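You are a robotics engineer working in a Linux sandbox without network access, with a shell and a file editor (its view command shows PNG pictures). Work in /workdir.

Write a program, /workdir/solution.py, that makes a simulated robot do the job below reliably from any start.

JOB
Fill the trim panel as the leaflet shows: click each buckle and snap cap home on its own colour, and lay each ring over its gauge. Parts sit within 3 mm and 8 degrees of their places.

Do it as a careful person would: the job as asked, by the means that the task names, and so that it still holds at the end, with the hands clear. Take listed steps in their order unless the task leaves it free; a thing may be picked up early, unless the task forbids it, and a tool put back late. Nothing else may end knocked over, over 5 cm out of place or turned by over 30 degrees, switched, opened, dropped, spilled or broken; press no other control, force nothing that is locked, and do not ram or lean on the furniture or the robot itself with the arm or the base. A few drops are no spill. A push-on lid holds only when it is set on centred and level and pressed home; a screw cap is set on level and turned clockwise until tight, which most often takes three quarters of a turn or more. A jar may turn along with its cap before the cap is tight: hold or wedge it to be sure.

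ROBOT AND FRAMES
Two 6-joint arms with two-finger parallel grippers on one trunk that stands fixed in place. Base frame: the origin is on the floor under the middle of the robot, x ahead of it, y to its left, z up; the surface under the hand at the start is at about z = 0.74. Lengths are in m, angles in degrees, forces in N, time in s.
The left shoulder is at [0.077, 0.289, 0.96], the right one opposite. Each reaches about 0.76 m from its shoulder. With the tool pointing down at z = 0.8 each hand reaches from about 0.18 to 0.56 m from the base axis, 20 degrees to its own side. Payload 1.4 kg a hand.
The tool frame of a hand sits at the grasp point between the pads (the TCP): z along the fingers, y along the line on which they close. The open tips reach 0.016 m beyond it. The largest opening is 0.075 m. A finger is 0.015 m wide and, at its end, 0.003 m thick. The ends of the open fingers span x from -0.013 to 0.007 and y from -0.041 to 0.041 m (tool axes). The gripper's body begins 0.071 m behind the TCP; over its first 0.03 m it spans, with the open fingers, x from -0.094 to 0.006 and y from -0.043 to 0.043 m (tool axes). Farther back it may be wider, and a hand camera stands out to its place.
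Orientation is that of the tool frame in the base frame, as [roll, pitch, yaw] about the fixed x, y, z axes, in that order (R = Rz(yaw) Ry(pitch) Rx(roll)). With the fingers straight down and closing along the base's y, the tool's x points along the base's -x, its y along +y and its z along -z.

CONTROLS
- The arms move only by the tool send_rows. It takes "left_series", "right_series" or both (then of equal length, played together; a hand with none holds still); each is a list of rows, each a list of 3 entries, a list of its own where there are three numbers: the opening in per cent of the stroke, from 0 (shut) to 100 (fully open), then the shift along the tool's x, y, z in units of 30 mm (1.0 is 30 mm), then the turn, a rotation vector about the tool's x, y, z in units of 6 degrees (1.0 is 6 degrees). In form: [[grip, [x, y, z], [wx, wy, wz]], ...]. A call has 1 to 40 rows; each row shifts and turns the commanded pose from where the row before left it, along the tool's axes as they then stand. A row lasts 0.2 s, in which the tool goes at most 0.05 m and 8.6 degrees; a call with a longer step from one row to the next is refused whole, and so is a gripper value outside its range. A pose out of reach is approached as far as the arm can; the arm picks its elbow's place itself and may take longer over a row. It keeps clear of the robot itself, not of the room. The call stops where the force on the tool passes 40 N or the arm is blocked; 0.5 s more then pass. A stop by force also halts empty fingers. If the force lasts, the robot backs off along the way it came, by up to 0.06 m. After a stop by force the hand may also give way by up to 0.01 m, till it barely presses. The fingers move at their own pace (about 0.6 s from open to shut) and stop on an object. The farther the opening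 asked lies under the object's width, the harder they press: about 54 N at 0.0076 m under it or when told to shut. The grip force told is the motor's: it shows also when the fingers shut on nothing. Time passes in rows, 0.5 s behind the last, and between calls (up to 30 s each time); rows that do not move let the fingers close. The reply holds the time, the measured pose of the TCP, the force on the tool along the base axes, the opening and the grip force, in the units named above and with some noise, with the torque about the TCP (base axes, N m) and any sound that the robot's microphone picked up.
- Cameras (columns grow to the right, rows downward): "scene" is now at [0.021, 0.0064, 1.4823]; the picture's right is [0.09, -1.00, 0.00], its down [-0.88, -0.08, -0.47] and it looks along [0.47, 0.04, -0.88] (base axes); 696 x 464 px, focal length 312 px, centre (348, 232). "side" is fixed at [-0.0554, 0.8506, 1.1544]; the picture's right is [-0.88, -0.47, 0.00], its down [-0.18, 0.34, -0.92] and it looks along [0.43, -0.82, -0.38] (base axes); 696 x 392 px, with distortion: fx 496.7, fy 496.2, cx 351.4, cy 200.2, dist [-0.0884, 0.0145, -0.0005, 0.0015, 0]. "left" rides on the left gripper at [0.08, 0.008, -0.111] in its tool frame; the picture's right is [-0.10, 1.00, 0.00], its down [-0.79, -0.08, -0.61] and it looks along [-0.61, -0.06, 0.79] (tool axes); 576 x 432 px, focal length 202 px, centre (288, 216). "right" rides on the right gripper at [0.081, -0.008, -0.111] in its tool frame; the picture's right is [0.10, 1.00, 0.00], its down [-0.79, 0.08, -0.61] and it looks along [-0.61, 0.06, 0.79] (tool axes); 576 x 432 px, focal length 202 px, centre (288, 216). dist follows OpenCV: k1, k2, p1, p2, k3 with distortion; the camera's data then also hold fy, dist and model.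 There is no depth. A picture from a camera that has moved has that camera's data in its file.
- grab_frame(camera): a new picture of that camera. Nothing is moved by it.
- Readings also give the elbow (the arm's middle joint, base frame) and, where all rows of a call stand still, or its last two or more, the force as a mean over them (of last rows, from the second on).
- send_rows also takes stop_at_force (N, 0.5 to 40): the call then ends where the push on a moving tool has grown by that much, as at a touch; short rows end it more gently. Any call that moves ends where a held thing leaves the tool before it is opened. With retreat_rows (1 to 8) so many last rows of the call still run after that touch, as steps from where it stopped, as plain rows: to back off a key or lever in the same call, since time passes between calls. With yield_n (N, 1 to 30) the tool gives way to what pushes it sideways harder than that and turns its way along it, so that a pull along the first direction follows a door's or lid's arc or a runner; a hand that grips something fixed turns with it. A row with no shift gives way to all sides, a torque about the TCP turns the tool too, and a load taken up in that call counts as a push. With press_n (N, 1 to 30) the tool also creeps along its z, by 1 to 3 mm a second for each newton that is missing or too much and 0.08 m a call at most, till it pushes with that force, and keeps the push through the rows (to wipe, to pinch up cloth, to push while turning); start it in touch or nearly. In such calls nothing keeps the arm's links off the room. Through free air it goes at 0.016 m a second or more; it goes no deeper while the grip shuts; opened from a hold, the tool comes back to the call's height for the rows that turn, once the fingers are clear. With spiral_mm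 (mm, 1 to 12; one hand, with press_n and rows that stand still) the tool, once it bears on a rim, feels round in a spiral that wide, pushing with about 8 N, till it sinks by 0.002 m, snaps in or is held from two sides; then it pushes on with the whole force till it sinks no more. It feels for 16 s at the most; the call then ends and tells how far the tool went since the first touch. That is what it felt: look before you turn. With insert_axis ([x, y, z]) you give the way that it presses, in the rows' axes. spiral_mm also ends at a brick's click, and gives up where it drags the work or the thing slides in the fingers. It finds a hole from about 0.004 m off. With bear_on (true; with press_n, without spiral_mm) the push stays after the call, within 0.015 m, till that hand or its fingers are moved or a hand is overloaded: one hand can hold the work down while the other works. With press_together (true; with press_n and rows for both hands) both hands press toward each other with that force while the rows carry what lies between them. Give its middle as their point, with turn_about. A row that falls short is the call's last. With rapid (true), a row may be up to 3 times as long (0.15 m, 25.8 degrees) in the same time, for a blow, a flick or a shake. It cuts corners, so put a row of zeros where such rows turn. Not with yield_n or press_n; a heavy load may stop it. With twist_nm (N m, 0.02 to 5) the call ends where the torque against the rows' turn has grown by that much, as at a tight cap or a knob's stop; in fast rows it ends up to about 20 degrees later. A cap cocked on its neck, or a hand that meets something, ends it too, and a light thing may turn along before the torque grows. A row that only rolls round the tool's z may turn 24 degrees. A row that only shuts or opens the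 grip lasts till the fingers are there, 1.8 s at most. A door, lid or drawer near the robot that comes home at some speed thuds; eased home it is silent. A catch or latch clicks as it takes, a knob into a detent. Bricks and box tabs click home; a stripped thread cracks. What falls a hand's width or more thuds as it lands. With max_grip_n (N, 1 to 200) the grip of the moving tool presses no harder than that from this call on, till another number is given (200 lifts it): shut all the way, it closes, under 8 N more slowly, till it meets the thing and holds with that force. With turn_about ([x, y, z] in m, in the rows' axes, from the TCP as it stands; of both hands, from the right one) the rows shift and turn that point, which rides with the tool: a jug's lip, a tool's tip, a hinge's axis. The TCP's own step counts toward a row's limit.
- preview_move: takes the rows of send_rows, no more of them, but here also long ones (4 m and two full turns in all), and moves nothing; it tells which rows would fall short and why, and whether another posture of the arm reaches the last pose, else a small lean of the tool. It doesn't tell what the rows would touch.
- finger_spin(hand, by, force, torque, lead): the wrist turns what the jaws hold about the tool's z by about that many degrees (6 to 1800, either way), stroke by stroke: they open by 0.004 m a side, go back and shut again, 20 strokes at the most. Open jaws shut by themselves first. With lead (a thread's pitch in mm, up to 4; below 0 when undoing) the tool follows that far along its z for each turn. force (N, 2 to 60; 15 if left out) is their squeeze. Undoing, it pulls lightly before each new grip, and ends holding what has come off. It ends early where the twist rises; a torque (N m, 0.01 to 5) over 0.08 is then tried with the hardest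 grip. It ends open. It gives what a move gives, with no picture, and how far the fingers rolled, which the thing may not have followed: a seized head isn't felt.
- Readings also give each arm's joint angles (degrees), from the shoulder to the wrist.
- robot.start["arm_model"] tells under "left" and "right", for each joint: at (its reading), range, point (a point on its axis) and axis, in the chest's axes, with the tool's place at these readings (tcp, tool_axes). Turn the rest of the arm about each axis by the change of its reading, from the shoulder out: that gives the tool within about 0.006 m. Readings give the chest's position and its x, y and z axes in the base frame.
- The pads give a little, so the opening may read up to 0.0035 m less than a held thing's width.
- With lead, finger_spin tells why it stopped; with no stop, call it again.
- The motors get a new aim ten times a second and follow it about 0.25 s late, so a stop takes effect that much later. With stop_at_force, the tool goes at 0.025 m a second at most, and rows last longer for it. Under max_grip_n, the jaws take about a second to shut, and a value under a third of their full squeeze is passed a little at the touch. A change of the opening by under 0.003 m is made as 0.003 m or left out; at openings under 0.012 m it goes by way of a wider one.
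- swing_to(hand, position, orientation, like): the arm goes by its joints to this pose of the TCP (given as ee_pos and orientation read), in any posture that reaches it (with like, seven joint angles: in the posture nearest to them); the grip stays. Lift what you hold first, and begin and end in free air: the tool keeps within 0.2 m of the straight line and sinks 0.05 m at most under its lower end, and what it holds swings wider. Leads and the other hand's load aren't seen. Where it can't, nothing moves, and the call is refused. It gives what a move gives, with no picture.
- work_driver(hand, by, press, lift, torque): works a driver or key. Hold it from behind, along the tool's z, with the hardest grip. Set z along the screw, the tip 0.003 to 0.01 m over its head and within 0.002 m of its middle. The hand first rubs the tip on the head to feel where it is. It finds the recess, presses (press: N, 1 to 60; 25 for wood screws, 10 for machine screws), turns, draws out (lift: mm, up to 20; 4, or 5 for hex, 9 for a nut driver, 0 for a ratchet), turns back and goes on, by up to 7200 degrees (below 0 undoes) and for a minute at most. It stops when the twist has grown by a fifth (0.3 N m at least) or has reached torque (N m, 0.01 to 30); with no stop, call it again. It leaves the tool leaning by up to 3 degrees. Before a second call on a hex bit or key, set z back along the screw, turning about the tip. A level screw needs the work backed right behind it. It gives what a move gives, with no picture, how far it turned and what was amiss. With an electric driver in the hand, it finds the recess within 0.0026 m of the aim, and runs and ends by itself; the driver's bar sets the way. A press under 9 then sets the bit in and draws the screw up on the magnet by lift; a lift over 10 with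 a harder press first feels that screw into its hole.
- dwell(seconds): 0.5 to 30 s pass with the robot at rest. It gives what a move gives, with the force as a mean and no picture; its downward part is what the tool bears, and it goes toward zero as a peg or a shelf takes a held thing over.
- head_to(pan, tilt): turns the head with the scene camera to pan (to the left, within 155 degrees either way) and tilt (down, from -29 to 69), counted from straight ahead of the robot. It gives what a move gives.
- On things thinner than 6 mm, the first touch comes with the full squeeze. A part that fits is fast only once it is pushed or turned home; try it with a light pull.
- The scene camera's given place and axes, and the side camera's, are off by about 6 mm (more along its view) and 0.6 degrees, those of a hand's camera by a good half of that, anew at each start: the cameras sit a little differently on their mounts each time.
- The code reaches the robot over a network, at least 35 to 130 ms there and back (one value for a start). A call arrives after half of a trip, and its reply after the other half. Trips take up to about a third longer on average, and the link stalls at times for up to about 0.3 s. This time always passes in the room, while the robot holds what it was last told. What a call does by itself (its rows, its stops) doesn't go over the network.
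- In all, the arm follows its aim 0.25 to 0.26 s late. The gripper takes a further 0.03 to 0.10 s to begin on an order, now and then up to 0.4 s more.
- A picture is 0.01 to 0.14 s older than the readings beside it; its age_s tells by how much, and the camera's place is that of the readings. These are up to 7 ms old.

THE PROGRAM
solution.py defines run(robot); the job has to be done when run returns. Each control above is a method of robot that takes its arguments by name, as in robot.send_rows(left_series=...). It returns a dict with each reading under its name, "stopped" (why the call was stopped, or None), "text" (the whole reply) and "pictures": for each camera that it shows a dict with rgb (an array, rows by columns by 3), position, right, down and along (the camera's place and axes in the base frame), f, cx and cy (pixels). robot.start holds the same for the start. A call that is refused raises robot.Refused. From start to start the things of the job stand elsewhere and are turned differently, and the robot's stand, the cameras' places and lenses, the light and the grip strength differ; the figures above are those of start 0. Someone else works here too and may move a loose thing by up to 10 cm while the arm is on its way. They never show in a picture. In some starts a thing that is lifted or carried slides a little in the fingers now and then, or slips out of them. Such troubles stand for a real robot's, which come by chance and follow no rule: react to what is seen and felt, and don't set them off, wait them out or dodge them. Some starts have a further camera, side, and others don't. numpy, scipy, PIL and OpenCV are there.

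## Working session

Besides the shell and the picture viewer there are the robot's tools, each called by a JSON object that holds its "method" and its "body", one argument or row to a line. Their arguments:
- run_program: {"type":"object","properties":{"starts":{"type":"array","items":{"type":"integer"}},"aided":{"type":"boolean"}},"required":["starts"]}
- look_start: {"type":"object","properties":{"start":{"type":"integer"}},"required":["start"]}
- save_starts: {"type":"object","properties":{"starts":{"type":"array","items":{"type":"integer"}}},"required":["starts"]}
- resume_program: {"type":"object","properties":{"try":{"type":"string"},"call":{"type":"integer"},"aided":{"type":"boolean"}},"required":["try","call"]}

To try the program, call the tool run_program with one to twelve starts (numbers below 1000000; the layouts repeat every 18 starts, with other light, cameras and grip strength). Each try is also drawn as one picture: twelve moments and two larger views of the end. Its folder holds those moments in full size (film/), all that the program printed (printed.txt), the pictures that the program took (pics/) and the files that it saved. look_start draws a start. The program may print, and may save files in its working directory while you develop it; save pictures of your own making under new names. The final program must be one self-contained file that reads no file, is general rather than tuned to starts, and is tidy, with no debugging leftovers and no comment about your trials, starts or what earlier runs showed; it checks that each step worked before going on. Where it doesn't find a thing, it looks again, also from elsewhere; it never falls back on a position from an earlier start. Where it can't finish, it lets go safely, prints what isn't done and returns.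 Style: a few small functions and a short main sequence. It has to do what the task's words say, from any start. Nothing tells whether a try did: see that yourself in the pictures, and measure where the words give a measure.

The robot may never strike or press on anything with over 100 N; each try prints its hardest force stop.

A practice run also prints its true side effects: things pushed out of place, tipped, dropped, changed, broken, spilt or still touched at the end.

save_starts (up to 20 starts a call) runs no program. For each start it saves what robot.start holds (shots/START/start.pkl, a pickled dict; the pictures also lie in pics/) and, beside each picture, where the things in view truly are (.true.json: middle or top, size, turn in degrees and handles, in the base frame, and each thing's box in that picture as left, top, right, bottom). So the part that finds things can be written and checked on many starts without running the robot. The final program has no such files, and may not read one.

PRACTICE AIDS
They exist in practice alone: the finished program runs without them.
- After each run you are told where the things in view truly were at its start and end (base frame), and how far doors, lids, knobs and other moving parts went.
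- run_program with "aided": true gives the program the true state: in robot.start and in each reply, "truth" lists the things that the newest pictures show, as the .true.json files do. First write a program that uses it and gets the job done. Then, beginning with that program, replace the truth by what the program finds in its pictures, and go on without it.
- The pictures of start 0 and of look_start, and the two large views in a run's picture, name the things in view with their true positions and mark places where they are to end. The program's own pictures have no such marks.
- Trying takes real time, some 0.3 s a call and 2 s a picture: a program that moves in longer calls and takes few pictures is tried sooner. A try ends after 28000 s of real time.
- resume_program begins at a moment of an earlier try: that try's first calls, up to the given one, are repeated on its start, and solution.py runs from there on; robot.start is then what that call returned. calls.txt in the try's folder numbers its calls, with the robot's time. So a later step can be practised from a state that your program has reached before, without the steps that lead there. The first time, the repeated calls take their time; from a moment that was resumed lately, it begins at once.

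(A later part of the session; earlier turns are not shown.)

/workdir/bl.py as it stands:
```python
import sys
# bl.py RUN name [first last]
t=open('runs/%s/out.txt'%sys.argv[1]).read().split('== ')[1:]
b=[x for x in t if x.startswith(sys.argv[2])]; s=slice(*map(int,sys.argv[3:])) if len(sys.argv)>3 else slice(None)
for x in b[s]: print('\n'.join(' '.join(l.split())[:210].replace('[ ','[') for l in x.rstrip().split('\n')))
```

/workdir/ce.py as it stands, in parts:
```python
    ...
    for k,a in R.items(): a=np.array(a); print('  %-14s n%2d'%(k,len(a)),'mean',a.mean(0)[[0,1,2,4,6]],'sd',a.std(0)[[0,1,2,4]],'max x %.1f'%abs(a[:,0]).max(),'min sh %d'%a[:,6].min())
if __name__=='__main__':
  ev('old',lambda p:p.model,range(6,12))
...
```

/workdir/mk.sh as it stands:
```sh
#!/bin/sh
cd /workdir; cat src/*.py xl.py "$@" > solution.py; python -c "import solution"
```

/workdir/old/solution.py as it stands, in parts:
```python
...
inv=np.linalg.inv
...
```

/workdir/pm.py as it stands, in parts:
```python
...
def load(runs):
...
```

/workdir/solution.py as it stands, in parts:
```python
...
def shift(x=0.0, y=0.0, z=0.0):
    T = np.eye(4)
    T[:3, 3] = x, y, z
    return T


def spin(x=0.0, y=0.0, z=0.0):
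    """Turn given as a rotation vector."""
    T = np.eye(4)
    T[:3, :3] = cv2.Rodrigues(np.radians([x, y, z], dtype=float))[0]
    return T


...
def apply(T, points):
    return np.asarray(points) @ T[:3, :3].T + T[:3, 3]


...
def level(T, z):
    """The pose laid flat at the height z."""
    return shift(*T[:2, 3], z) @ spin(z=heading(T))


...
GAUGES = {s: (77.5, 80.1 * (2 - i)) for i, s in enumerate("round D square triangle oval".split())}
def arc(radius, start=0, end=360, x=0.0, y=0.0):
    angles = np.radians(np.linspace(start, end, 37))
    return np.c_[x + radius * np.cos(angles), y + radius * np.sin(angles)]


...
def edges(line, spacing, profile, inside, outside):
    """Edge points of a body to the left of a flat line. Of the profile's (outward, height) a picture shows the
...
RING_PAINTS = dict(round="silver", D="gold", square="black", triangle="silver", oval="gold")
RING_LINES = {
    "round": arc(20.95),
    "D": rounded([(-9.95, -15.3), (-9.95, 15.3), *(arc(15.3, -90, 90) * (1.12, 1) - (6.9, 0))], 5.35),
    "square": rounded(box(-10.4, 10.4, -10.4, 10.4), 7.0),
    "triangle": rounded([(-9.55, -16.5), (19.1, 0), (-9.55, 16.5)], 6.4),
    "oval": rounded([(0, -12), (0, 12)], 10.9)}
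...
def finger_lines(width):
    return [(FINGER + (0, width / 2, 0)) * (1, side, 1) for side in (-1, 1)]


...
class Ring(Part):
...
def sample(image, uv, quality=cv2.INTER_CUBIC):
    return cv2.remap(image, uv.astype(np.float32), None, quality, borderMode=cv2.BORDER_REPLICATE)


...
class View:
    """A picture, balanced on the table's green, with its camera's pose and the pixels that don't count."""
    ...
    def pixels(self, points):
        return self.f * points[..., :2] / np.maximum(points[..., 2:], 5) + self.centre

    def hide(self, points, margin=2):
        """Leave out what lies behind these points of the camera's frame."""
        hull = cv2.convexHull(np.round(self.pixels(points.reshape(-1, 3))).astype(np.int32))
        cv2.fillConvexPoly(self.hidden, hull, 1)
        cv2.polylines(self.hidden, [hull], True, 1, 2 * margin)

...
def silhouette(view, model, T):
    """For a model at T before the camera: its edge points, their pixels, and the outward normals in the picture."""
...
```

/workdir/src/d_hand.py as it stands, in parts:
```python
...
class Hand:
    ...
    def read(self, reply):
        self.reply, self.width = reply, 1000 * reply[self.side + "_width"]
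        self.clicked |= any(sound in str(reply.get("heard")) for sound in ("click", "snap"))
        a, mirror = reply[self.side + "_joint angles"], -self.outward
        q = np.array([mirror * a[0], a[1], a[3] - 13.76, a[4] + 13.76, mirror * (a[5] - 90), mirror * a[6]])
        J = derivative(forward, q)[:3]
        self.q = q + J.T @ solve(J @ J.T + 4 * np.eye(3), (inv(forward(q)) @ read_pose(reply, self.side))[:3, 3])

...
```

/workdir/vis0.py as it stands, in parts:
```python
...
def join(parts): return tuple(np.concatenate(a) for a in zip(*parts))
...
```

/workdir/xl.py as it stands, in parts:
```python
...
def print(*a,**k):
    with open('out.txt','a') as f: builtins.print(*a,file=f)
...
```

{"method": "run_program", "body": {
  "starts": [60,62,63,67,69,54,55,70],
  "aided": true
}}

```text
start 60: the program ran to its end; ended at 1193 s after 794 calls; force stops 0; side effects: none; picture: runs/037_start60/film.png
truly, at the start (base frame, m): round ring middle [0.536, -0.417, 0.757], turned -101.0 degrees; d-shaped ring middle [0.471, -0.315, 0.757], turned -101.0 degrees; square ring middle [0.633, -0.346, 0.757], turned -101.0 degrees; triangle ring middle [0.458, -0.402, 0.757], turned -101.0 degrees; oval ring middle [0.552, -0.33, 0.757], turned -101.0 degrees; buckle tongue middle [0.548, 0.309, 0.746], turned -87.0 degrees; buckle tongue middle [0.429, 0.223, 0.746], turned -90.0 degrees; buckle tongue middle [0.677, 0.219, 0.746], turned -62.0 degrees; buckle tongue middle [0.676, 0.352, 0.746], turned -120.0 degrees; buckle tongue middle [0.465, 0.282, 0.746], turned -93.0 degrees; buckle tongue middle [0.547, 0.25, 0.746], turned -87.0 degrees; snap cap middle [0.457, -0.149, 0.745], turned 93.0 degrees; snap cap middle [0.404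, -0.182, 0.745], turned -70.0 degrees; snap cap middle [0.444, -0.066, 0.745], turned 127.0 degrees; snap cap middle [0.432, 0.088, 0.745], turned 56.0 degrees; snap cap middle [0.439, 0.039, 0.745], turned -40.0 degrees
truly, at the end (base frame, m): round ring middle [0.672, 0.11, 0.751], turned -25.0 degrees; d-shaped ring middle [0.672, 0.03, 0.751], turned -87.0 degrees; square ring middle [0.672, -0.05, 0.751], turned -88.0 degrees; triangle ring middle [0.675, -0.116, 0.755], turned -86.0 degrees; oval ring middle [0.672, -0.21, 0.751], turned -93.0 degrees; buckle tongue middle [0.548, 0.309, 0.746], turned -87.0 degrees; buckle tongue middle [0.429, 0.223, 0.746], turned -90.0 degrees; buckle tongue middle [0.677, 0.219, 0.746], turned -62.0 degrees; buckle tongue middle [0.676, 0.352, 0.746], turned -120.0 degrees; buckle tongue middle [0.465, 0.282, 0.746], turned -93.0 degrees; buckle tongue middle [0.547, 0.25, 0.746], turned -87.0 degrees; snap cap middle [0.457, -0.149, 0.745], turned 93.0 degrees; snap cap middle [0.404, -0.182, 0.745], turned -70.0 degrees; snap cap middle [0.444, -0.066, 0.745], turned 127.0 degrees; snap cap middle [0.432, 0.088, 0.745], turned 56.0 degrees; snap cap middle [0.439, 0.039, 0.745], turned -40.0 degrees
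['triangle ring']

start 62: the program ran to its end; ended at 952 s after 658 calls; force stops 0; side effects: none; picture: runs/037_start62/film.png
truly, at the start (base frame, m): round ring middle [0.598, -0.441, 0.757], turned -103.0 degrees; d-shaped ring middle [0.538, -0.336, 0.757], turned -103.0 degrees; square ring middle [0.699, -0.375, 0.757], turned -103.0 degrees; triangle ring middle [0.522, -0.423, 0.757], turned -103.0 degrees; oval ring middle [0.619, -0.356, 0.757], turned -103.0 degrees; buckle tongue middle [0.548, 0.334, 0.746], turned -75.0 degrees; buckle tongue middle [0.435, 0.211, 0.746], turned -92.0 degrees; buckle tongue middle [0.747, 0.212, 0.746], turned -110.0 degrees; buckle tongue middle [0.655, 0.278, 0.746], turned -83.0 degrees; buckle tongue middle [0.447, 0.352, 0.746], turned -70.0 degrees; buckle tongue middle [0.565, 0.244, 0.746], turned -92.0 degrees; snap cap middle [0.409, -0.093, 0.745], turned -91.0 degrees; snap cap middle [0.423, -0.146, 0.745], turned -140.0 degrees; snap cap middle [0.423, -0.226, 0.745], turned -70.0 degrees; snap cap middle [0.445, 0.102, 0.745], turned 164.0 degrees; snap cap middle [0.404, 0.106, 0.745], turned 89.0 degrees
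truly, at the end (base frame, m): round ring middle [0.673, 0.11, 0.751], turned -28.0 degrees; d-shaped ring middle [0.68, 0.006, 0.754], turned -93.0 degrees; square ring middle [0.672, -0.05, 0.751], turned -92.0 degrees; triangle ring middle [0.677, -0.13, 0.751], turned -91.0 degrees; oval ring middle [0.672, -0.211, 0.751], turned -92.0 degrees; buckle tongue middle [0.548, 0.334, 0.746], turned -75.0 degrees; buckle tongue middle [0.435, 0.211, 0.746], turned -92.0 degrees; buckle tongue middle [0.747, 0.212, 0.746], turned -110.0 degrees; buckle tongue middle [0.655, 0.278, 0.746], turned -83.0 degrees; buckle tongue middle [0.447, 0.352, 0.746], turned -70.0 degrees; buckle tongue middle [0.565, 0.244, 0.746], turned -92.0 degrees; snap cap middle [0.409, -0.093, 0.745], turned -91.0 degrees; snap cap middle [0.423, -0.146, 0.745], turned -140.0 degrees; snap cap middle [0.423, -0.226, 0.745], turned -70.0 degrees; snap cap middle [0.445, 0.102, 0.745], turned 164.0 degrees; snap cap middle [0.404, 0.106, 0.745], turned 89.0 degrees
['D ring']

start 63: the program ran to its end; ended at 1443 s after 1078 calls; force stops 0; side effects: none; picture: runs/037_start63/film.png
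truly, at the start (base frame, m): round ring middle [0.529, -0.491, 0.757], turned -110.0 degrees; d-shaped ring middle [0.48, -0.38, 0.757], turned -110.0 degrees; square ring middle [0.636, -0.436, 0.757], turned -110.0 degrees; triangle ring middle [0.455, -0.465, 0.757], turned -110.0 degrees; oval ring middle [0.558, -0.408, 0.757], turned -110.0 degrees; buckle tongue middle [0.559, 0.247, 0.746], turned -68.0 degrees; buckle tongue middle [0.467, 0.203, 0.746], turned -105.0 degrees; buckle tongue middle [0.619, 0.178, 0.746], turned -112.0 degrees; buckle tongue middle [0.712, 0.183, 0.746], turned -93.0 degrees; buckle tongue middle [0.449, 0.287, 0.746], turned -88.0 degrees; buckle tongue middle [0.547, 0.185, 0.746], turned -93.0 degrees; snap cap middle [0.438, 0.018, 0.745], turned 46.0 degrees; snap cap middle [0.587, 0.392, 0.745], turned -171.0 degrees; snap cap middle [0.437, -0.191, 0.745], turned 89.0 degrees; snap cap middle [0.426, -0.05, 0.745], turned 67.0 degrees; snap cap middle [0.418, 0.118, 0.745], turned 81.0 degrees
truly, at the end (base frame, m): round ring middle [0.673, 0.06, 0.751], turned -34.0 degrees; d-shaped ring middle [0.672, -0.02, 0.751], turned -91.0 degrees; square ring middle [0.672, -0.101, 0.751], turned -89.0 degrees; triangle ring middle [0.676, -0.18, 0.751], turned -90.0 degrees; oval ring middle [0.672, -0.26, 0.751], turned -90.0 degrees; buckle tongue middle [0.559, 0.247, 0.746], turned -68.0 degrees; buckle tongue middle [0.467, 0.203, 0.746], turned -105.0 degrees; buckle tongue middle [0.619, 0.178, 0.746], turned -112.0 degrees; buckle tongue middle [0.712, 0.183, 0.746], turned -93.0 degrees; buckle tongue middle [0.449, 0.287, 0.746], turned -88.0 degrees; buckle tongue middle [0.547, 0.185, 0.746], turned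 -93.0 degrees; snap cap middle [0.438, 0.018, 0.745], turned 46.0 degrees; snap cap middle [0.587, 0.392, 0.745], turned -171.0 degrees; snap cap middle [0.437, -0.191, 0.745], turned 89.0 degrees; snap cap middle [0.426, -0.05, 0.745], turned 67.0 degrees; snap cap middle [0.418, 0.118, 0.745], turned 81.0 degrees
[]

start 67: the program ran to its end; ended at 1471 s after 1106 calls; force stops 0; side effects: none; picture: runs/037_start67/film.png
truly, at the start (base frame, m): round ring middle [0.641, -0.458, 0.757], turned -91.0 degrees; d-shaped ring middle [0.56, -0.368, 0.757], turned -91.0 degrees; square ring middle [0.725, -0.371, 0.757], turned -91.0 degrees; triangle ring middle [0.562, -0.456, 0.757], turned -91.0 degrees; oval ring middle [0.642, -0.37, 0.757], turned -91.0 degrees; buckle tongue middle [0.546, 0.346, 0.746], turned -101.0 degrees; buckle tongue middle [0.448, 0.246, 0.746], turned -100.0 degrees; buckle tongue middle [0.724, 0.191, 0.746], turned -100.0 degrees; buckle tongue middle [0.627, 0.361, 0.746], turned -85.0 degrees; buckle tongue middle [0.431, 0.352, 0.746], turned -87.0 degrees; buckle tongue middle [0.612, 0.234, 0.746], turned -100.0 degrees; snap cap middle [0.455, -0.344, 0.745], turned 48.0 degrees; snap cap middle [0.397, -0.103, 0.745], turned 92.0 degrees; snap cap middle [0.758, -0.124, 0.745], turned -60.0 degrees; snap cap middle [0.545, -0.29, 0.745], turned 156.0 degrees; snap cap middle [0.435, -0.24, 0.745], turned 73.0 degrees
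truly, at the end (base frame, m): round ring middle [0.672, 0.11, 0.751], turned -23.0 degrees; d-shaped ring middle [0.672, 0.029, 0.751], turned -94.0 degrees; square ring middle [0.676, -0.05, 0.754], turned -90.0 degrees; triangle ring middle [0.677, -0.13, 0.751], turned -88.0 degrees; oval ring middle [0.672, -0.21, 0.751], turned -89.0 degrees; buckle tongue middle [0.546, 0.346, 0.746], turned -101.0 degrees; buckle tongue middle [0.448, 0.246, 0.746], turned -100.0 degrees; buckle tongue middle [0.724, 0.191, 0.746], turned -100.0 degrees; buckle tongue middle [0.627, 0.361, 0.746], turned -85.0 degrees; buckle tongue middle [0.431, 0.352, 0.746], turned -87.0 degrees; buckle tongue middle [0.612, 0.234, 0.746], turned -100.0 degrees; snap cap middle [0.455, -0.344, 0.745], turned 48.0 degrees; snap cap middle [0.397, -0.103, 0.745], turned 92.0 degrees; snap cap middle [0.758, -0.124, 0.745], turned -60.0 degrees; snap cap middle [0.545, -0.29, 0.745], turned 156.0 degrees; snap cap middle [0.435, -0.24, 0.745], turned 73.0 degrees
['square ring']

start 69: the program ran to its end; ended at 1047 s after 723 calls; force stops 0; side effects: none; picture: runs/037_start69/film.png
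truly, at the start (base frame, m): round ring middle [0.644, -0.362, 0.757], turned -58.0 degrees; d-shaped ring middle [0.527, -0.331, 0.757], turned -58.0 degrees; square ring middle [0.668, -0.244, 0.757], turned -58.0 degrees; triangle ring middle [0.577, -0.404, 0.757], turned -58.0 degrees; oval ring middle [0.597, -0.287, 0.757], turned -58.0 degrees; buckle tongue middle [0.548, 0.393, 0.746], turned -90.0 degrees; buckle tongue middle [0.473, 0.342, 0.746], turned -83.0 degrees; buckle tongue middle [0.672, 0.341, 0.746], turned -87.0 degrees; buckle tongue middle [0.719, 0.418, 0.746], turned -116.0 degrees; buckle tongue middle [0.466, 0.463, 0.746], turned -80.0 degrees; buckle tongue middle [0.547, 0.335, 0.746], turned -93.0 degrees; snap cap middle [0.438, -0.131, 0.745], turned 168.0 degrees; snap cap middle [0.442, 0.154, 0.745], turned 53.0 degrees; snap cap middle [0.419, -0.186, 0.745], turned 38.0 degrees; snap cap middle [0.448, 0.217, 0.745], turned -123.0 degrees; snap cap middle [0.752, 0.255, 0.745], turned -110.0 degrees
truly, at the end (base frame, m): round ring middle [0.672, 0.21, 0.751], turned -8.0 degrees; d-shaped ring middle [0.672, 0.13, 0.751], turned -86.0 degrees; square ring middle [0.672, 0.05, 0.751], turned 0.0 degrees; triangle ring middle [0.67, -0.027, 0.751], turned 31.0 degrees; oval ring middle [0.672, -0.111, 0.751], turned -90.0 degrees; buckle tongue middle [0.548, 0.393, 0.746], turned -90.0 degrees; buckle tongue middle [0.473, 0.342, 0.746], turned -83.0 degrees; buckle tongue middle [0.672, 0.341, 0.746], turned -87.0 degrees; buckle tongue middle [0.719, 0.418, 0.746], turned -116.0 degrees; buckle tongue middle [0.466, 0.463, 0.746], turned -80.0 degrees; buckle tongue middle [0.547, 0.335, 0.746], turned -93.0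 degrees; snap cap middle [0.438, -0.131, 0.745], turned 168.0 degrees; snap cap middle [0.442, 0.154, 0.745], turned 53.0 degrees; snap cap middle [0.419, -0.186, 0.745], turned 38.0 degrees; snap cap middle [0.448, 0.217, 0.745], turned -123.0 degrees; snap cap middle [0.752, 0.255, 0.745], turned -110.0 degrees
[]

start 54: the program ran to its end; ended at 1028 s after 705 calls; force stops 0; side effects: none; picture: runs/037_start54/film.png
truly, at the start (base frame, m): round ring middle [0.421, -0.311, 0.757], turned -83.0 degrees; d-shaped ring middle [0.328, -0.234, 0.757], turned -83.0 degrees; square ring middle [0.492, -0.214, 0.757], turned -83.0 degrees; triangle ring middle [0.343, -0.321, 0.757], turned -83.0 degrees; oval ring middle [0.41, -0.224, 0.757], turned -83.0 degrees; buckle tongue middle [0.41, 0.45, 0.746], turned -113.0 degrees; buckle tongue middle [0.313, 0.313, 0.746], turned -83.0 degrees; buckle tongue middle [0.557, 0.334, 0.746], turned -100.0 degrees; buckle tongue middle [0.479, 0.321, 0.746], turned -66.0 degrees; buckle tongue middle [0.317, 0.404, 0.746], turned -71.0 degrees; buckle tongue middle [0.39, 0.312, 0.746], turned -82.0 degrees; snap cap middle [0.276, 0.076, 0.745], turned -66.0 degrees; snap cap middle [0.281, -0.132, 0.745], turned 90.0 degrees; snap cap middle [0.425, -0.396, 0.745], turned 27.0 degrees; snap cap middle [0.283, 0.128, 0.745], turned 146.0 degrees; snap cap middle [0.314, 0.016, 0.745], turned 164.0 degrees
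truly, at the end (base frame, m): round ring middle [0.522, 0.21, 0.751], turned -31.0 degrees; d-shaped ring middle [0.522, 0.129, 0.751], turned -91.0 degrees; square ring middle [0.521, 0.049, 0.751], turned -90.0 degrees; triangle ring middle [0.527, -0.03, 0.751], turned -90.0 degrees; oval ring middle [0.522, -0.11, 0.751], turned -92.0 degrees; buckle tongue middle [0.41, 0.45, 0.746], turned -113.0 degrees; buckle tongue middle [0.313, 0.313, 0.746], turned -83.0 degrees; buckle tongue middle [0.557, 0.334, 0.746], turned -100.0 degrees; buckle tongue middle [0.479, 0.321, 0.746], turned -66.0 degrees; buckle tongue middle [0.317, 0.404, 0.746], turned -71.0 degrees; buckle tongue middle [0.39, 0.312, 0.746], turned -82.0 degrees; snap cap middle [0.276, 0.076, 0.745], turned -66.0 degrees; snap cap middle [0.281, -0.132, 0.745], turned 90.0 degrees; snap cap middle [0.425, -0.396, 0.745], turned 27.0 degrees; snap cap middle [0.283, 0.128, 0.745], turned 146.0 degrees; snap cap middle [0.314, 0.016, 0.745], turned 164.0 degrees
[]

start 55: the program ran to its end; ended at 845 s after 638 calls; force stops 0; side effects: none; picture: runs/037_start55/film.png
truly, at the start (base frame, m): round ring middle [0.561, -0.463, 0.757], turned -81.0 degrees; d-shaped ring middle [0.465, -0.389, 0.757], turned -81.0 degrees; square ring middle [0.629, -0.363, 0.757], turned -81.0 degrees; triangle ring middle [0.483, -0.475, 0.757], turned -81.0 degrees; oval ring middle [0.547, -0.376, 0.757], turned -81.0 degrees; buckle tongue middle [0.497, 0.284, 0.746], turned -79.0 degrees; buckle tongue middle [0.41, 0.157, 0.746], turned -104.0 degrees; buckle tongue middle [0.689, 0.185, 0.746], turned -113.0 degrees; buckle tongue middle [0.69, 0.27, 0.746],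 turned -117.0 degrees; buckle tongue middle [0.405, 0.27, 0.746], turned -57.0 degrees; buckle tongue middle [0.492, 0.161, 0.746], turned -70.0 degrees; snap cap middle [0.37, 0.017, 0.745], turned 36.0 degrees; snap cap middle [0.468, 0.414, 0.745], turned 123.0 degrees; snap cap middle [0.381, -0.548, 0.745], turned -143.0 degrees; snap cap middle [0.334, 0.236, 0.745], turned 174.0 degrees; snap cap middle [0.703, -0.005, 0.745], turned -117.0 degrees
truly, at the end (base frame, m): round ring middle [0.622, 0.06, 0.751], turned -49.0 degrees; d-shaped ring middle [0.623, -0.02, 0.751], turned -92.0 degrees; square ring middle [0.622, -0.1, 0.751], turned -92.0 degrees; triangle ring middle [0.619, -0.176, 0.751], turned 30.0 degrees; oval ring middle [0.622, -0.261, 0.751], turned -89.0 degrees; buckle tongue middle [0.497, 0.284, 0.746], turned -79.0 degrees; buckle tongue middle [0.41, 0.157, 0.746], turned -104.0 degrees; buckle tongue middle [0.689, 0.185, 0.746], turned -113.0 degrees; buckle tongue middle [0.69, 0.27, 0.746], turned -117.0 degrees; buckle tongue middle [0.405, 0.27, 0.746], turned -57.0 degrees; buckle tongue middle [0.492, 0.161, 0.746], turned -70.0 degrees; snap cap middle [0.37, 0.017, 0.745], turned 36.0 degrees; snap cap middle [0.468, 0.414, 0.745], turned 123.0 degrees; snap cap middle [0.381, -0.548, 0.745], turned -143.0 degrees; snap cap middle [0.334, 0.236, 0.745], turned 174.0 degrees; snap cap middle [0.703, -0.005, 0.745], turned -117.0 degrees
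[]

start 70: the program ran to its end; ended at 1324 s after 942 calls; force stops 0; side effects: none; picture: runs/037_start70/film.png
truly, at the start (base frame, m): round ring middle [0.572, -0.318, 0.757], turned -92.0 degrees; d-shaped ring middle [0.492, -0.227, 0.757], turned -92.0 degrees; square ring middle [0.658, -0.232, 0.757], turned -92.0 degrees; triangle ring middle [0.493, -0.315, 0.757], turned -92.0 degrees; oval ring middle [0.575, -0.23, 0.757], turned -92.0 degrees; buckle tongue middle [0.513, 0.469, 0.746], turned -96.0 degrees; buckle tongue middle [0.383, 0.381, 0.746], turned -85.0 degrees; buckle tongue middle [0.685, 0.396, 0.746], turned -87.0 degrees; buckle tongue middle [0.613, 0.46, 0.746], turned -115.0 degrees; buckle tongue middle [0.394, 0.499, 0.746], turned -60.0 degrees; buckle tongue middle [0.528, 0.396, 0.746], turned -85.0 degrees; snap cap middle [0.376, -0.011, 0.745], turned -126.0 degrees; snap cap middle [0.364, 0.294, 0.745], turned -102.0 degrees; snap cap middle [0.406, -0.118, 0.745], turned -164.0 degrees; snap cap middle [0.373, 0.099, 0.745], turned -86.0 degrees; snap cap middle [0.39, 0.193, 0.745], turned -25.0 degrees
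truly, at the end (base frame, m): round ring middle [0.622, 0.259, 0.751], turned -3.0 degrees; d-shaped ring middle [0.623, 0.18, 0.751], turned -89.0 degrees; square ring middle [0.622, 0.1, 0.751], turned -2.0 degrees; triangle ring middle [0.627, 0.019, 0.751], turned -89.0 degrees; oval ring middle [0.622, -0.06, 0.751], turned -91.0 degrees; buckle tongue middle [0.513, 0.469, 0.746], turned -96.0 degrees; buckle tongue middle [0.383, 0.381, 0.746], turned -85.0 degrees; buckle tongue middle [0.685, 0.396, 0.746], turned -87.0 degrees; buckle tongue middle [0.613, 0.46, 0.746], turned -115.0 degrees; buckle tongue middle [0.394, 0.499, 0.746], turned -60.0 degrees; buckle tongue middle [0.528, 0.396, 0.746], turned -85.0 degrees; snap cap middle [0.376, -0.011, 0.745], turned -126.0 degrees; snap cap middle [0.364, 0.294, 0.745], turned -102.0 degrees; snap cap middle [0.406, -0.118, 0.745], turned -164.0 degrees; snap cap middle [0.373, 0.099, 0.745], turned -86.0 degrees; snap cap middle [0.39, 0.193, 0.745], turned -25.0 degrees
[]
```

```bash
cd /workdir; cat > su2.py <<'E'
import sys,glob
for d in sorted(glob.glob('runs/%s_start*'%sys.argv[1]),key=lambda d:int(d.split('start')[1])):
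    bl=open(d+'/out.txt').read().split('== ')[1:]; P={}
    for b in bl:
        n=b.split()[0][:3]
        code='x' if 'locate False' in b else 'D' if 'DRAG' in b else 'p' if 'pick False' in b else 'r' if ' final' not in b else 'F'*b.count('lined True')+'f'*b.count('lined False')+'B'*('BAD' in b)+'+'*('TRULY True' in b)+'-'*('TRULY False' in b)+'!'*b.count('STOPPED')+'v'*('put ' in b)
        P.setdefault(n,[]).append(('A' if 'AJAR' in b else '')+code)
    print(d.split('start')[1],'  '.join('%s:%s'%(k,','.join(v)) for k,v in P.items()))
E
python su2.py 037; python bl.py 037_start60 triangle; python bl.py 037_start62 "D ring"
```

```text
54 rou:r,FB-,AFB-,AF-,AF+  D:r,FB+,AFB+  squ:FB+,AFB-,AF+  tri:FB-,AFB-,AF+  ova:FB+,AFB+
55 rou:r,FB-,AFB-,AF+  D:FB-,AFB-,AF+  squ:FB+,AFB+  tri:FB+,AFB+  ova:FB-,AFB+
60 rou:r,FB-,AFB-,AF+  D:r,FB-,AFB+  squ:FB-,AFB+  tri:FB-,AFB-,Ap,x,x,x,x,x  ova:FB-,AFB-,AF-,AF+
62 rou:r,FB-,AFB-,AF+  D:r,FB-,Ap,x,x,x,x,x  squ:FB-,AFB+  tri:FB-,AFB+  ova:FB+,AFB+
63 rou:r,FB+,AFB-,AF+  D:FB-,AFB-,AF+  squ:FB+,AFB-,AF-,AF-,AF-,AF+  tri:FB-,AFB+  ova:FB-,AFB-,Affffv,FFF+
67 rou:r,FB-,AFB+  D:r,FB+,AFB-,AF+  squ:FB-,AFB-,AF-,AF-,AF-,AF-,AF-,AF-  tri:FB+,AFB+  ova:FB-,AFB+
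69 rou:r,FB-,AFB+  D:r,FB-,Affffv,FB+  squ:r,FB-,AFB-,AF+  tri:FB-,AFB+  ova:FB+,AFB+
70 rou:r,FB-,AFB+  D:r,FB+,AFB-,AF+  squ:r,FB+,AFB-,AF+  tri:r,FB+,AFB-,AF-,AF+  ova:FB-,AFB-,AF+
triangle ring call 436
locate True [-139.5 -351.7 6.5 109. ] 80:94/96,29,25,28,95 53/52/37 47/35/34
plan right cost 9 tilt 38 final
pick True w 45.5/46.4 [0.5 0.3 -0.4 -0.3 0.5 0. ] 81:77/80 82:71/80 83:66/87
lined True w 45.5 slip [-0.2 -0.1 -0.8 0.1 0.5 -1. ] q2 28 aim [-0.3 -0.2 -0. -0.3 1. -0.6] 84:89/75 85:79/85 86:86/83 T[683, -129, 763] y-93.0 t2
BAD [5.7 2.1 -3.7]
lower [8.3 2.3 4.3 -0. 0.6 -4.3] tip 4.0
home False [7.2 2. 0.7 2.9 -7.9 2.1] 87:93/56 T[688, -127, 754] y-92.0 t9
home False [8.8 3.5 0.9 0.9 -2.7 -0.9] 88:47/27 T[688, -127, 754] y-92.0 t9
home True [1.3 -1.4 0.2 0.4 -0.3 0.2] 89:89/62 T[688, -127, 754] y-92.0 t9
TRULY False
triangle ring call 480
AJAR
plan right cost 11 tilt 42 final
pick True w 45.5/46.4 [-0.5 -0.3 -0.5 -0.1 0.2 0. ] 90:88/82 91:81/79
lined True w 45.5 slip [1.2 0. 2.2 0.3 9.4 -0.6] q2 43 aim [-0.5 0.2 -0. 0. 9.6 -0.6] 92:93/89 93:86/77 94:82/81 T[674, -126, 767] y-85.0 t8
BAD [-3.8 4.2 3.9]
lower [-1.7 5.2 9.7 -0.1 8.9 3.3] tip 6.5
home False [-1.1 6.5 0. -6. -3.6 6.6] 95:96/80 T[672, -126, 755] y-85.0 t9
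home False [-1.7 5.8 0.1 -5.4 -6.6 5.7] 96:100/86 T[672, -126, 755] y-85.0 t9
home False [2.3 8.4 -0.1 -6.7 -4. 5.8] 97:87/84 T[672, -126, 755] y-85.0 t9
TRULY False
triangle ring call 548
AJAR
plan right cost 10 tilt 40 final
pick False w 34.7/46.4 98:91/85 99:82/78 100:82/76
triangle ring call 570
locate False [-198. -614. 6.5 90. ] 101:0/34,25,31,23 37/33/29 31/31/31
triangle ring call 578
locate False [-24. -614. 6.5 90. ] 102:0/21,20,27,20 33/33/30 27/27/26
triangle ring call 586
locate False [-64. -614. 6.5 90. ] 103:0/27,19,18,18 33/32/30 27/26/26
triangle ring call 594
locate False [8. -614. 6.5 90. ] 104:0/21,18,25,15 33/32/30 27/27/26
triangle ring call 602
locate False [8. -614. 6.5 90. ] 27/27/26 33/33/30
D ring call 218
locate True [-56.3 -286.1 6.5 -13.8] 47:96/90,81,76,71,92 63/61/44 71/53/46
plan right cost 32 tilt 20 [-167. 100. -8. 0.]
pick True w 46.7/46.3 [1.4 0. 2.6 0. -0.6 0. ] 48:97/86 49:94/90 50:93/86
put [-165.8 111.6 52.5 179.2]
D ring call 246
locate True [-165.9 98.7 -8. 0.8] 51:89/93,78,22,38,93 69/69/45 77/61/30
plan left cost 24 tilt 46 final
pick True w 45.7/46.5 [-0.3 0.1 -1.7 -0.2 -0.4 0. ] 52:78/88 53:71/88 54:69/81
lined True w 45.6 slip [-0.6 0.2 -1.2 0.1 0.7 0.1] q2 29 aim [-0.2 -0.7 -0. 0.6 0.2 0.2] 55:88/90 56:81/88 57:81/86 58:82/93 T[669, 25, 765] y-93.0 t1
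BAD [-5.6 -2.4 -4.1]
lower [-3.7 -3.7 5.9 0.4 -0.2 -3.9] tip 7.3
home False [1.5 -6. 0.9 7. -8. -3.9] 59:96/85 T[668, 26, 755] y-93.0 t10
home False [0.5 -4.6 -0.3 1.7 -9. -1.5] 60:97/83 T[668, 26, 755] y-93.0 t10
home False [1.8 -5.6 2.2 7.3 -7.3 -4. ] 61:84/86 T[668, 26, 755] y-93.0 t10
TRULY False
D ring call 302
AJAR
plan left cost 27 tilt 48 final
pick False w 34.8/46.7 62:83/89 63:74/84 64:81/89 65:79/85
D ring call 334
locate False [28. -306. 6.5 -10. ] 66:96/61,64,65,61 45/44/41 41/37/29
D ring call 342
locate False [-40. 292. 6.5 90. ] 67:93/51,52,43,38 44/42/37 41/38/30
D ring call 350
locate False [-26. 298. -8. 90.] 68:95/57,26,51,31 39/36/32 33/31/29
D ring call 358
locate False [40. -316. -8. -20.] 69:93/65,61,60,68 34/33/32 37/29/29
D ring call 366
locate False [40. -316. -8. -20.] 37/29/29 33/31/30
```

```bash
cd /workdir; python bl.py 037_start67 square 1 5 | grep -v -e TRULY -e AJAR | awk '!/^home/ || ++n%3==1' | cut -c1-190; python bl.py 037_start54 round 2 5 | grep -v -e TRULY -e AJAR | awk '!/^home/ || ++n%3==1' | cut -c1-190;  python bl.py 037_start60 oval 1 5 | grep -v -e TRULY -e AJAR | awk '!/^home/ || ++n%3==1' | cut -c1-190
```

```text
square ring call 412
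plan right cost 21 tilt 46 final
pick True w 39.3/39.8 [-3.3 0. -1. 0. -0.3 0. ] 71:88/86 72:84/72 73:83/72 74:82/76
lined True w 39.3 slip [-1. 0.2 -1.3 -1.2 -7.5 2. ] q2 28 aim [-0.2 -1.3 0. -1.9 -7.9 0.9] 75:89/58 76:85/54 77:85/77 T[686, -53, 775] y-88.0 t12
BAD [5.6 -3.2 2.4]
lower [6.6 -1.8 2. -1.5 -8.4 3.4] tip 2.9
home False [9.4 -1.2 4.5 0.3 10.7 1.4] 78:58/88 T[684, -52, 754] y-88.0 t11
square ring call 485
plan right cost 21 tilt 46 final
pick True w 40.0/39.8 [-2.1 0. 0.1 0. 0.2 0. ] 81:91/75 82:79/68 83:83/70
lined True w 40.0 slip [-0.3 -0.1 3.7 -2. 10.9 -0.3] q2 35 aim [0.3 -0.1 -0. -1.6 9.7 -0.2] 84:86/76 85:79/82 86:86/76 87:84/76 88:80/71 T[689, -48, 773] y-87.0 t6
lower [2.2 0.3 6.1 -1.4 9.2 -0.2] tip 1.0
home False [4.5 1.6 -0.1 -1.1 -6.4 -0.8] 89:73/68 T[685, -50, 754] y-87.0 t11
square ring call 554
plan right cost 21 tilt 46 final
pick True w 40.3/39.8 [-5.5 0. -0.3 0. -0.4 0. ] 92:92/63 93:84/57 94:80/62
lined True w 40.3 slip [-0.7 -0. 3.4 -1.5 7.3 1.1] q2 31 aim [-0.1 -0.1 0. 0.4 6.4 -0.1] 95:91/72 96:83/89 97:87/88 98:83/83 99:78/95 100:89/80 T[693, -48, 771] y-86.0 t9
lower [0.1 0.6 3.9 0.6 6.3 -0.1] tip -0.5
home True [1.8 0.2 0. -0. -1.3 0.9] 101:86/70 T[689, -49, 754] y-86.0 t11
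square ring call 639
plan right cost 21 tilt 46 final
pick True w 40.4/39.8 [-2.9 0. -0.7 0. -0.6 0. ] 104:88/66 105:83/62 106:83/60
lined True w 40.1 slip [0. -0.1 4.8 -2.2 11.2 -0.4] q2 34 aim [0.2 -0.2 -0. -2.4 9.7 0.4] 107:90/89 108:83/86 109:85/80 110:82/75 T[691, -48, 765] y-82.0 t8
lower [1.1 0.6 4.6 -2.2 9.4 0.4] tip -0.9
home False [0.4 0.3 -1.8 -1.7 6.9 -1.7] 111:78/66 T[689, -49, 754] y-82.0 t11
round ring call 103
plan left cost 1 tilt 12 final
pick True w 46.5/46.9 [-0.8 0. -2. 0. 0.1 0. ] 23:85/75 24:84/69
lined True w 46.5 slip [1.3 -0.2 1.3 0.1 -9. 0. ] q2 61 aim [-0.1 0.4 -0. 0.8 -8.5 0. ] 25:86/77 26:86/83 27:87/75 T[524, 214, 767] y-37.0 t10
BAD [-3.1 0.7 0.5]
lower [-2.7 0.4 1.2 0.8 -8.5 0.4] tip 0.5
home True [-1.6 1.6 0. -3.8 -1.9 0.6] 28:89/70 T[520, 213, 754] y-37.0 t9
round ring call 145
plan left cost 1 tilt 14 final
pick True w 46.5/46.9 [0.1 0. -1.8 0. -0. 0. ] 31:89/73 32:82/69
lined True w 46.5 slip [1.6 -0.1 0.8 0. -8.5 0. ] q2 63 aim [-0.3 -0.3 -0. -0. -8.3 0.2] 33:87/84 34:87/83 T[524, 211, 766] y-37.0 t10
lower [-0.5 -0.6 1. -0.1 -8.2 0.2] tip 0.6
home True [-1.5 0.7 0.3 -3.3 -0.3 0.4] 35:89/71 T[520, 212, 754] y-36.0 t8
round ring call 181
plan left cost 1 tilt 14 final
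pick True w 46.5/46.9 [0.6 0. -1.4 0. -1. 0. ] 38:86/76 39:81/71 40:83/69
lined True w 46.5 slip [3.3 0.2 1.3 0.3 -6.1 0. ] q2 62 aim [-0.2 0.2 -0. 0.6 -5.4 0.1] 41:90/80 42:84/93 43:86/86 44:85/90 T[525, 210, 765] y-31.0 t8
lower [-1.5 -1.4 0.1 0.3 -4.9 0. ] tip -1.0
home True [-0.6 0.2 -0.3 3.1 2.4 -0.2] 45:88/78 T[522, 210, 751] y-31.0 t0
oval ring call 643
plan right cost 7 tilt 38 final
pick True w 50.4/50.8 [0.2 0. -0.5 0. -0.2 0. ] 113:67/86 114:85/91 115:88/77 116:88/72
lined True w 50.4 slip [0.6 0.4 1.9 1.5 10.9 -1.6] q2 41 aim [-0.1 0.5 0. 1.4 11. -0.9] 117:89/72 118:86/70 119:85/85 T[686, -211, 766] y-86.0 t19
BAD [5.5 -2.1 5.5]
lower [6.6 -1.5 2.5 0.9 10.8 4.6] tip -0.3
home False [-0.4 -2. 0. -1.5 6.9 -0.8] 120:57/63 T[684, -212, 755] y-87.0 t18
oval ring call 693
plan right cost 6 tilt 38 final
pick True w 50.4/50.8 [0.3 0. 0.3 0. -0.2 0. ] 123:79/81 124:84/86 125:86/84
lined True w 50.4 slip [-0.5 -0.1 -0. 0.5 1.5 0.1] q2 43 aim [-0.2 0.5 -0. 1.7 1.6 -0.4] 126:90/79 127:89/80 128:86/67 129:87/63 130:84/70 T[680, -209, 763] y-92.0 t18
lower [-0.1 0.3 1.2 1.7 1.6 -0.4] tip -0.6
home False [6. 2.5 0.1 0.8 9.9 -0.5] 131:52/81 T[677, -210, 754] y-92.0 t18
oval ring call 747
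plan right cost 6 tilt 38 final
pick True w 50.4/50.8 [0.2 0. -1. 0. -0. 0. ] 134:82/81 135:89/72
lined True w 50.4 slip [0.9 0.1 1.8 -0.7 11.5 1. ] q2 44 aim [-0.2 0.3 -0. 0.4 11.6 -0.2] 136:89/78 137:89/75 138:85/72 139:87/74 140:84/69 T[675, -209, 765] y-93.0 t19
lower [0.3 -0.1 1.3 0.3 11.5 -0.3] tip -0.9
home True [0.1 0.4 -0.4 1.4 1.2 -1.4] 141:47/76 T[672, -210, 751] y-93.0 t0
['triangle ring']
```

```bash
cd /workdir; cat > hs.py <<'E'
# verification samples -> home.pkl
from solution import *
import glob,re
NM=dict(round='round ring',D='d-shaped ring',square='square ring',triangle='triangle ring',oval='oval ring')
PT={0:(445,50),1:(545,-100),6:(595,-50),8:(595,-50),9:(595,-100),13:(595,-50),15:(595,50),16:(545,100)}
S=[]
for d in sorted(glob.glob('runs/037_start*')):
    _,L,M=pickle.load(open(d+'/log.pkl','rb')); P=PT[int(d.split('start')[1])%18]
    for i,l in enumerate(L):
        if l['tag']:
            s=l['tag'][1].split()[0]; t=[t for t in l['pic']['truth'] if t['name']==NM[s]]
            if not t: print('none',d,i); continue
            t=t[0]; c=1000*np.array(t['centre'])-(*P,748); yaw=t['yaw']+90
            T=shift(*c[:2],c[2]-2.8)@spin(z=yaw)@shift(-dict(triangle=4.3).get(s,0))
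            S.append(dict(run=d[-2:],i=i,shape=s,z=l['tag'][2],T=T,off=T[:3,3]-(*GAUGES[s],0),yaw=yaw,tilt=t['tilt'],home=c[2]<4.2 and t['tilt']<2,l={k:l[k] for k in('pose','mount','width')},pic={**l['pic'],'truth':None},ps=l['fits'][0][2]))
pickle.dump(S,open('home.pkl','wb')); print(len(S),sum(s['home'] for s in S))
for sh in GAUGES: print(sh,' '.join('(%.0f,%.0f,t%d)'%(*s['off'][:2],s['tilt']) for s in S if s['shape']==sh and s['z']==70 and not s['home']))
# first, level attempts: tip height against outcome
R=[]
for d in sorted(glob.glob('runs/037_start*')):
    for b in open(d+'/out.txt').read().split('== ')[1:]:
        if 'TRULY' in b:
            m=re.findall(r'lower \[(.*?)\] tip (\S+)',b)[-1]; o=np.array(m[0].split(),float)
            if abs(o[4])<3.5 and 'AJAR' not in b: R.append(('TRULY True' in b,float(m[1]),o[2],b[:3],norm(o[:2])))
for k in (True,False): print(k,' '.join('%s:%.1f/%.1f'%(r[3],r[1],r[4]) for r in sorted(R) if r[0]==k))
E
python hs.py; cat > hv.py <<'E'
from solution import *
import sys
S=pickle.load(open('home.pkl','rb')); ims=[]
for s in [s for s in S if eval(sys.argv[1])][:24]:
    v=View(s['pic'],s['l']['pose']); c=v.pixels(apply(inv(v.pose),[*GAUGES[s['shape']],3])); h=40; c=np.clip(c,h,np.array([576,432])-h).astype(int)
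    a=cv2.resize(s['pic']['rgb'][c[1]-h:c[1]+h,c[0]-h:c[0]+h,::-1],(240,240),interpolation=cv2.INTER_CUBIC)[::-1,::-1].copy()
    cv2.putText(a,'%s/%d %s %.0f,%.0f t%d'%(s['run'],s['i'],'H' if s['home'] else 'P',*s['off'][:2],s['tilt']),(4,16),0,.5,(255,0,0),1); ims.append(a)
n=6; ims+=[ims[0]*0]*(-len(ims)%n); cv2.imwrite('v/a.png',np.vstack([np.hstack(ims[i:i+n]) for i in range(0,len(ims),n)]))
E
python hv.py "s['z']==70 and s['run'] in ('54','63') "
```

```text
327 153
round (-2,3,t8) (-2,3,t9) (-2,2,t8) (-0,4,t9) (-0,6,t10) (2,4,t9) (2,4,t9) (2,2,t9) (-4,-1,t9) (0,3,t8) (4,-1,t9) (2,2,t9) (-0,6,t10)
D (8,5,t14) (4,-0,t12) (4,5,t14) (-4,-4,t10) (4,3,t12) (4,-1,t12) (6,-0,t12) (-6,-1,t14) (-2,-0,t11)
square (8,-1,t11) (8,6,t12) (0,3,t10) (-4,0,t10) (-8,-1,t11) (-6,1,t11) (-8,1,t11) (8,6,t12) (12,-2,t11) (12,0,t11) (16,1,t11) (16,1,t11) (6,0,t11) (2,0,t9) (4,0,t10) (-0,4,t11) (-0,-9,t11) (6,0,t11)
triangle (-3,4,t9) (-5,2,t10) (11,3,t9) (-5,4,t9) (2,-6,t2) (3,-3,t9) (-3,-4,t9) (-4,7,t9) (-7,3,t10)
oval (-2,5,t8) (10,1,t18) (12,-2,t18) (4,0,t18) (2,-1,t16) (4,1,t17) (-4,0,t17) (-2,-4,t8) (-4,0,t17)
True tri:-2.1/3.1 ova:0.4/2.7 D r:0.5/2.7 rou:0.5/1.4 tri:0.6/3.0 ova:0.8/2.2 tri:0.9/3.2 squ:0.9/1.7 squ:0.9/2.8 D r:1.2/2.7 squ:1.5/1.0 ova:4.1/2.9 D r:5.5/2.8 D r:5.9/4.7 squ:7.7/5.6
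False ova:0.9/4.6 ova:1.1/4.2 tri:1.5/5.8 tri:1.7/5.3 ova:1.9/8.1 D r:2.3/9.9 ova:2.5/5.6 squ:3.6/4.2 ova:3.6/4.3 D r:3.7/6.9 tri:4.0/8.6 tri:4.0/5.1 tri:4.3/2.1 squ:4.6/8.5 rou:5.7/5.6 rou:6.0/5.5 rou:6.3/6.6 rou:6.5/3.5 rou:6.5/4.4 squ:6.7/4.6 rou:7.1/4.4 D r:7.3/5.2 D r:8.8/6.4
```

View /workdir/v/a.png

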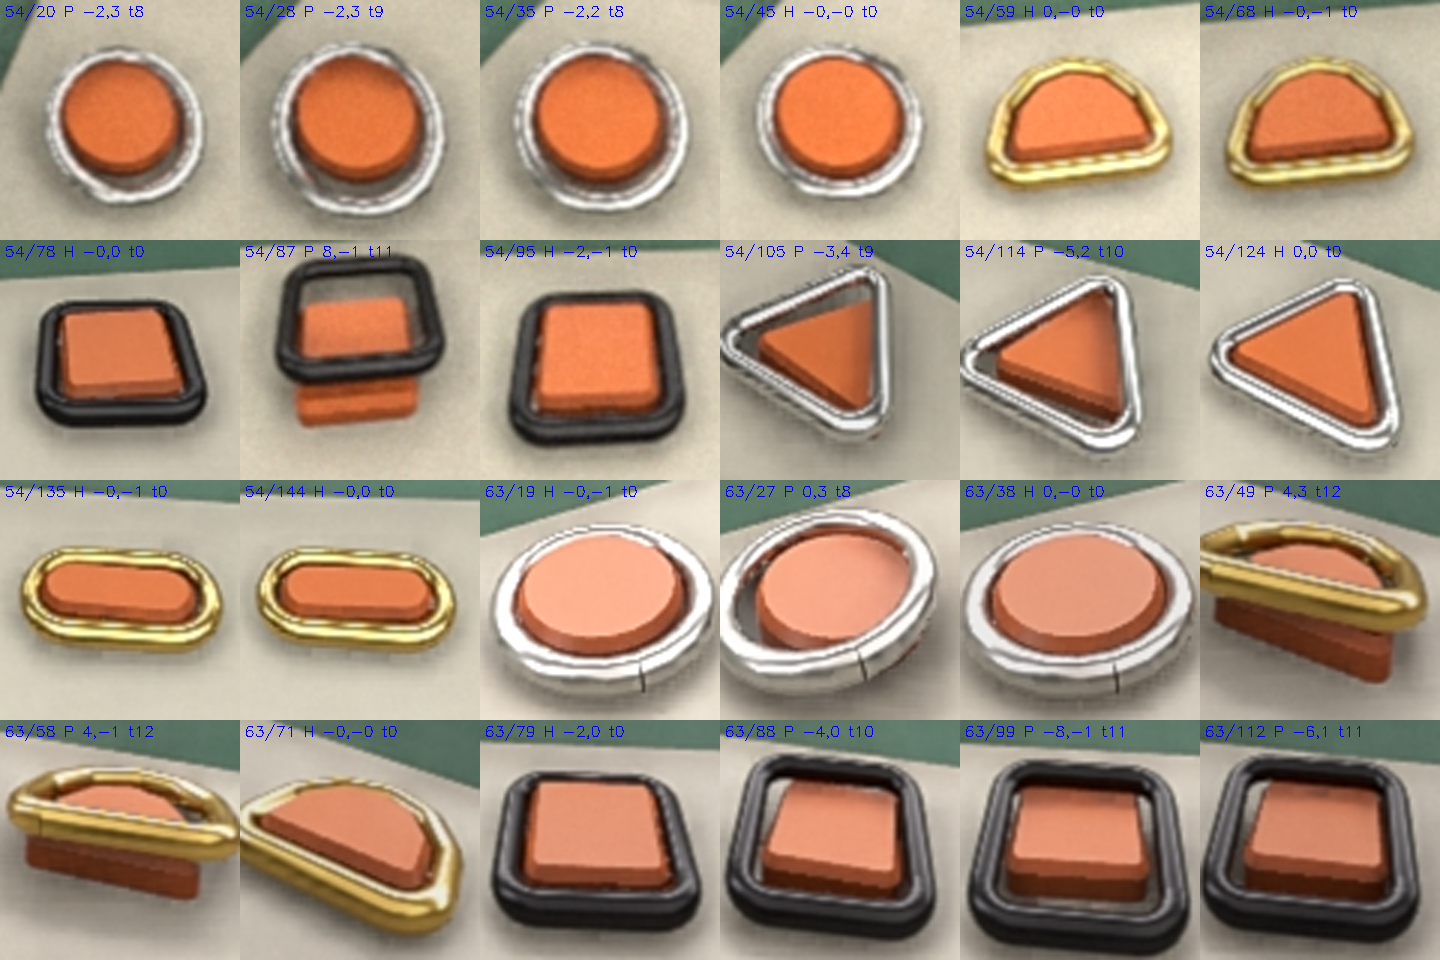

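```bash
cd /workdir; cat > he.py <<'E'
from solution import *
import solution as so, collections, sys
S=pickle.load(open('home.pkl','rb')); R={s:Ring(s) for s in GAUGES}
def view_of(s):
    l=s['l']; v=View(s['pic'],l['pose'])
    for line in finger_lines(l['width']): v.hide(apply(inv(l['mount']),line),3)
    v.hidden[280:,130:460]=1; return v
CROWN=[(1.15, 3.85), (1.35, 3.95), (1.55, 4.2), (1.63, 4.65), (1.5, 5.15), (1.2, 5.65), (0.7, 6), (0.1, 6.15)]
def outer(shape,profile,inside=None,out='panel',sp=2.5): return edges(RING_LINES[shape],sp,profile,inside or RING_PAINTS[shape],out)
SIL=lambda r:arc(r,-80,80,y=2.8)[1::5]
def profile_plot():
    # mean colour across the outer silhouette of home rings, near and far side
    rows=[]
    for sh in GAUGES:
        for part in ('near','side','far'):
            acc=[]
            for s in S:
                if s['shape']!=sh or not s['home'] or s['z']!=70 or s['ps']<.7: continue
                v=view_of(s); T=inv(v.pose)@level(s['T'],0); pts,uv,n=silhouette(v,outer(sh,SIL(2.5)),T); scale=v.f/T[2,3]
                m={'near':n[:,1]<-.7,'side':abs(n[:,1])<.5,'far':n[:,1]>.7}[part]
                if m.any(): acc.append(sample(v.image,uv[m][:,None]+n[m][:,None]*(scale*np.arange(-6,4.1,.5))[:,None]).mean(0))
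            a=np.mean(acc,0); print('%-8s %-4s'%(sh,part),' '.join('%3d'%x for x in (a[:,2] if RING_PAINTS[sh]=='gold' else a.mean(1))))
if __name__=='__main__':
    print(' '*13,' '.join('%3.0f'%(10*x) for x in np.arange(-6,4.1,.5))); profile_plot()
E
./mk.sh; python he.py
```

```text
              -60 -55 -50 -45 -40 -35 -30 -25 -20 -15 -10  -5   0   5  10  15  20  25  30  35  40
round    near 185 198 201 195 175 147 132 127 123 121 119 113 108 108 112 116 120 125 132 139 146
round    side 102 111 124 143 164 185 200 203 195 180 162 144 136 138 144 148 151 153 155 158 162
round    far  145 144 142 137 132 129 135 158 184 191 175 160 175 166 162 170 171 171 171 171 170
D        near  93 122 141 140 113  80  56  44  44  49  55  65  82  96 106 111 116 122 129 135 141
D        side  60  56  56  66  82  99 109 110 103  98  93  87  88 104 122 132 138 141 144 146 147
D        far   77  77  74  67  62  65  78  96 106 106  95  94 107 117 138 154 158 158 158 158 159
square   near  46  56  64  63  52  38  26  21  20  22  30  53  85 109 119 121 125 130 137 145 151
square   side  82  64  47  38  39  47  57  65  68  65  59  57  72 104 135 152 155 155 157 159 162
square   far  137 135 132 129 125 122 118 106  87  72  60  43  40  72 124 165 173 169 166 163 160
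triangle near 189 199 212 223 208 175 148 128 120 124 127 125 121 119 123 129 134 140 146 152 158
triangle side 105 101 105 113 131 158 183 198 201 187 163 144 134 138 146 151 153 155 157 159 162
triangle far  130 130 129 126 122 119 135 171 188 170 145 145 164 172 169 172 175 175 173 172 171
oval     near  97  75 119 163 174 147  83  36  35  53  63  69  84 102 115 120 124 127 133 140 146
oval     side  45  55  67  76  79  88 106 119 119 104  90  79  83 109 134 145 148 149 151 154 157
oval     far   74  75  76  74  60  40  41  80 127 137 107  81 102 114 120 147 161 164 164 163 164
```

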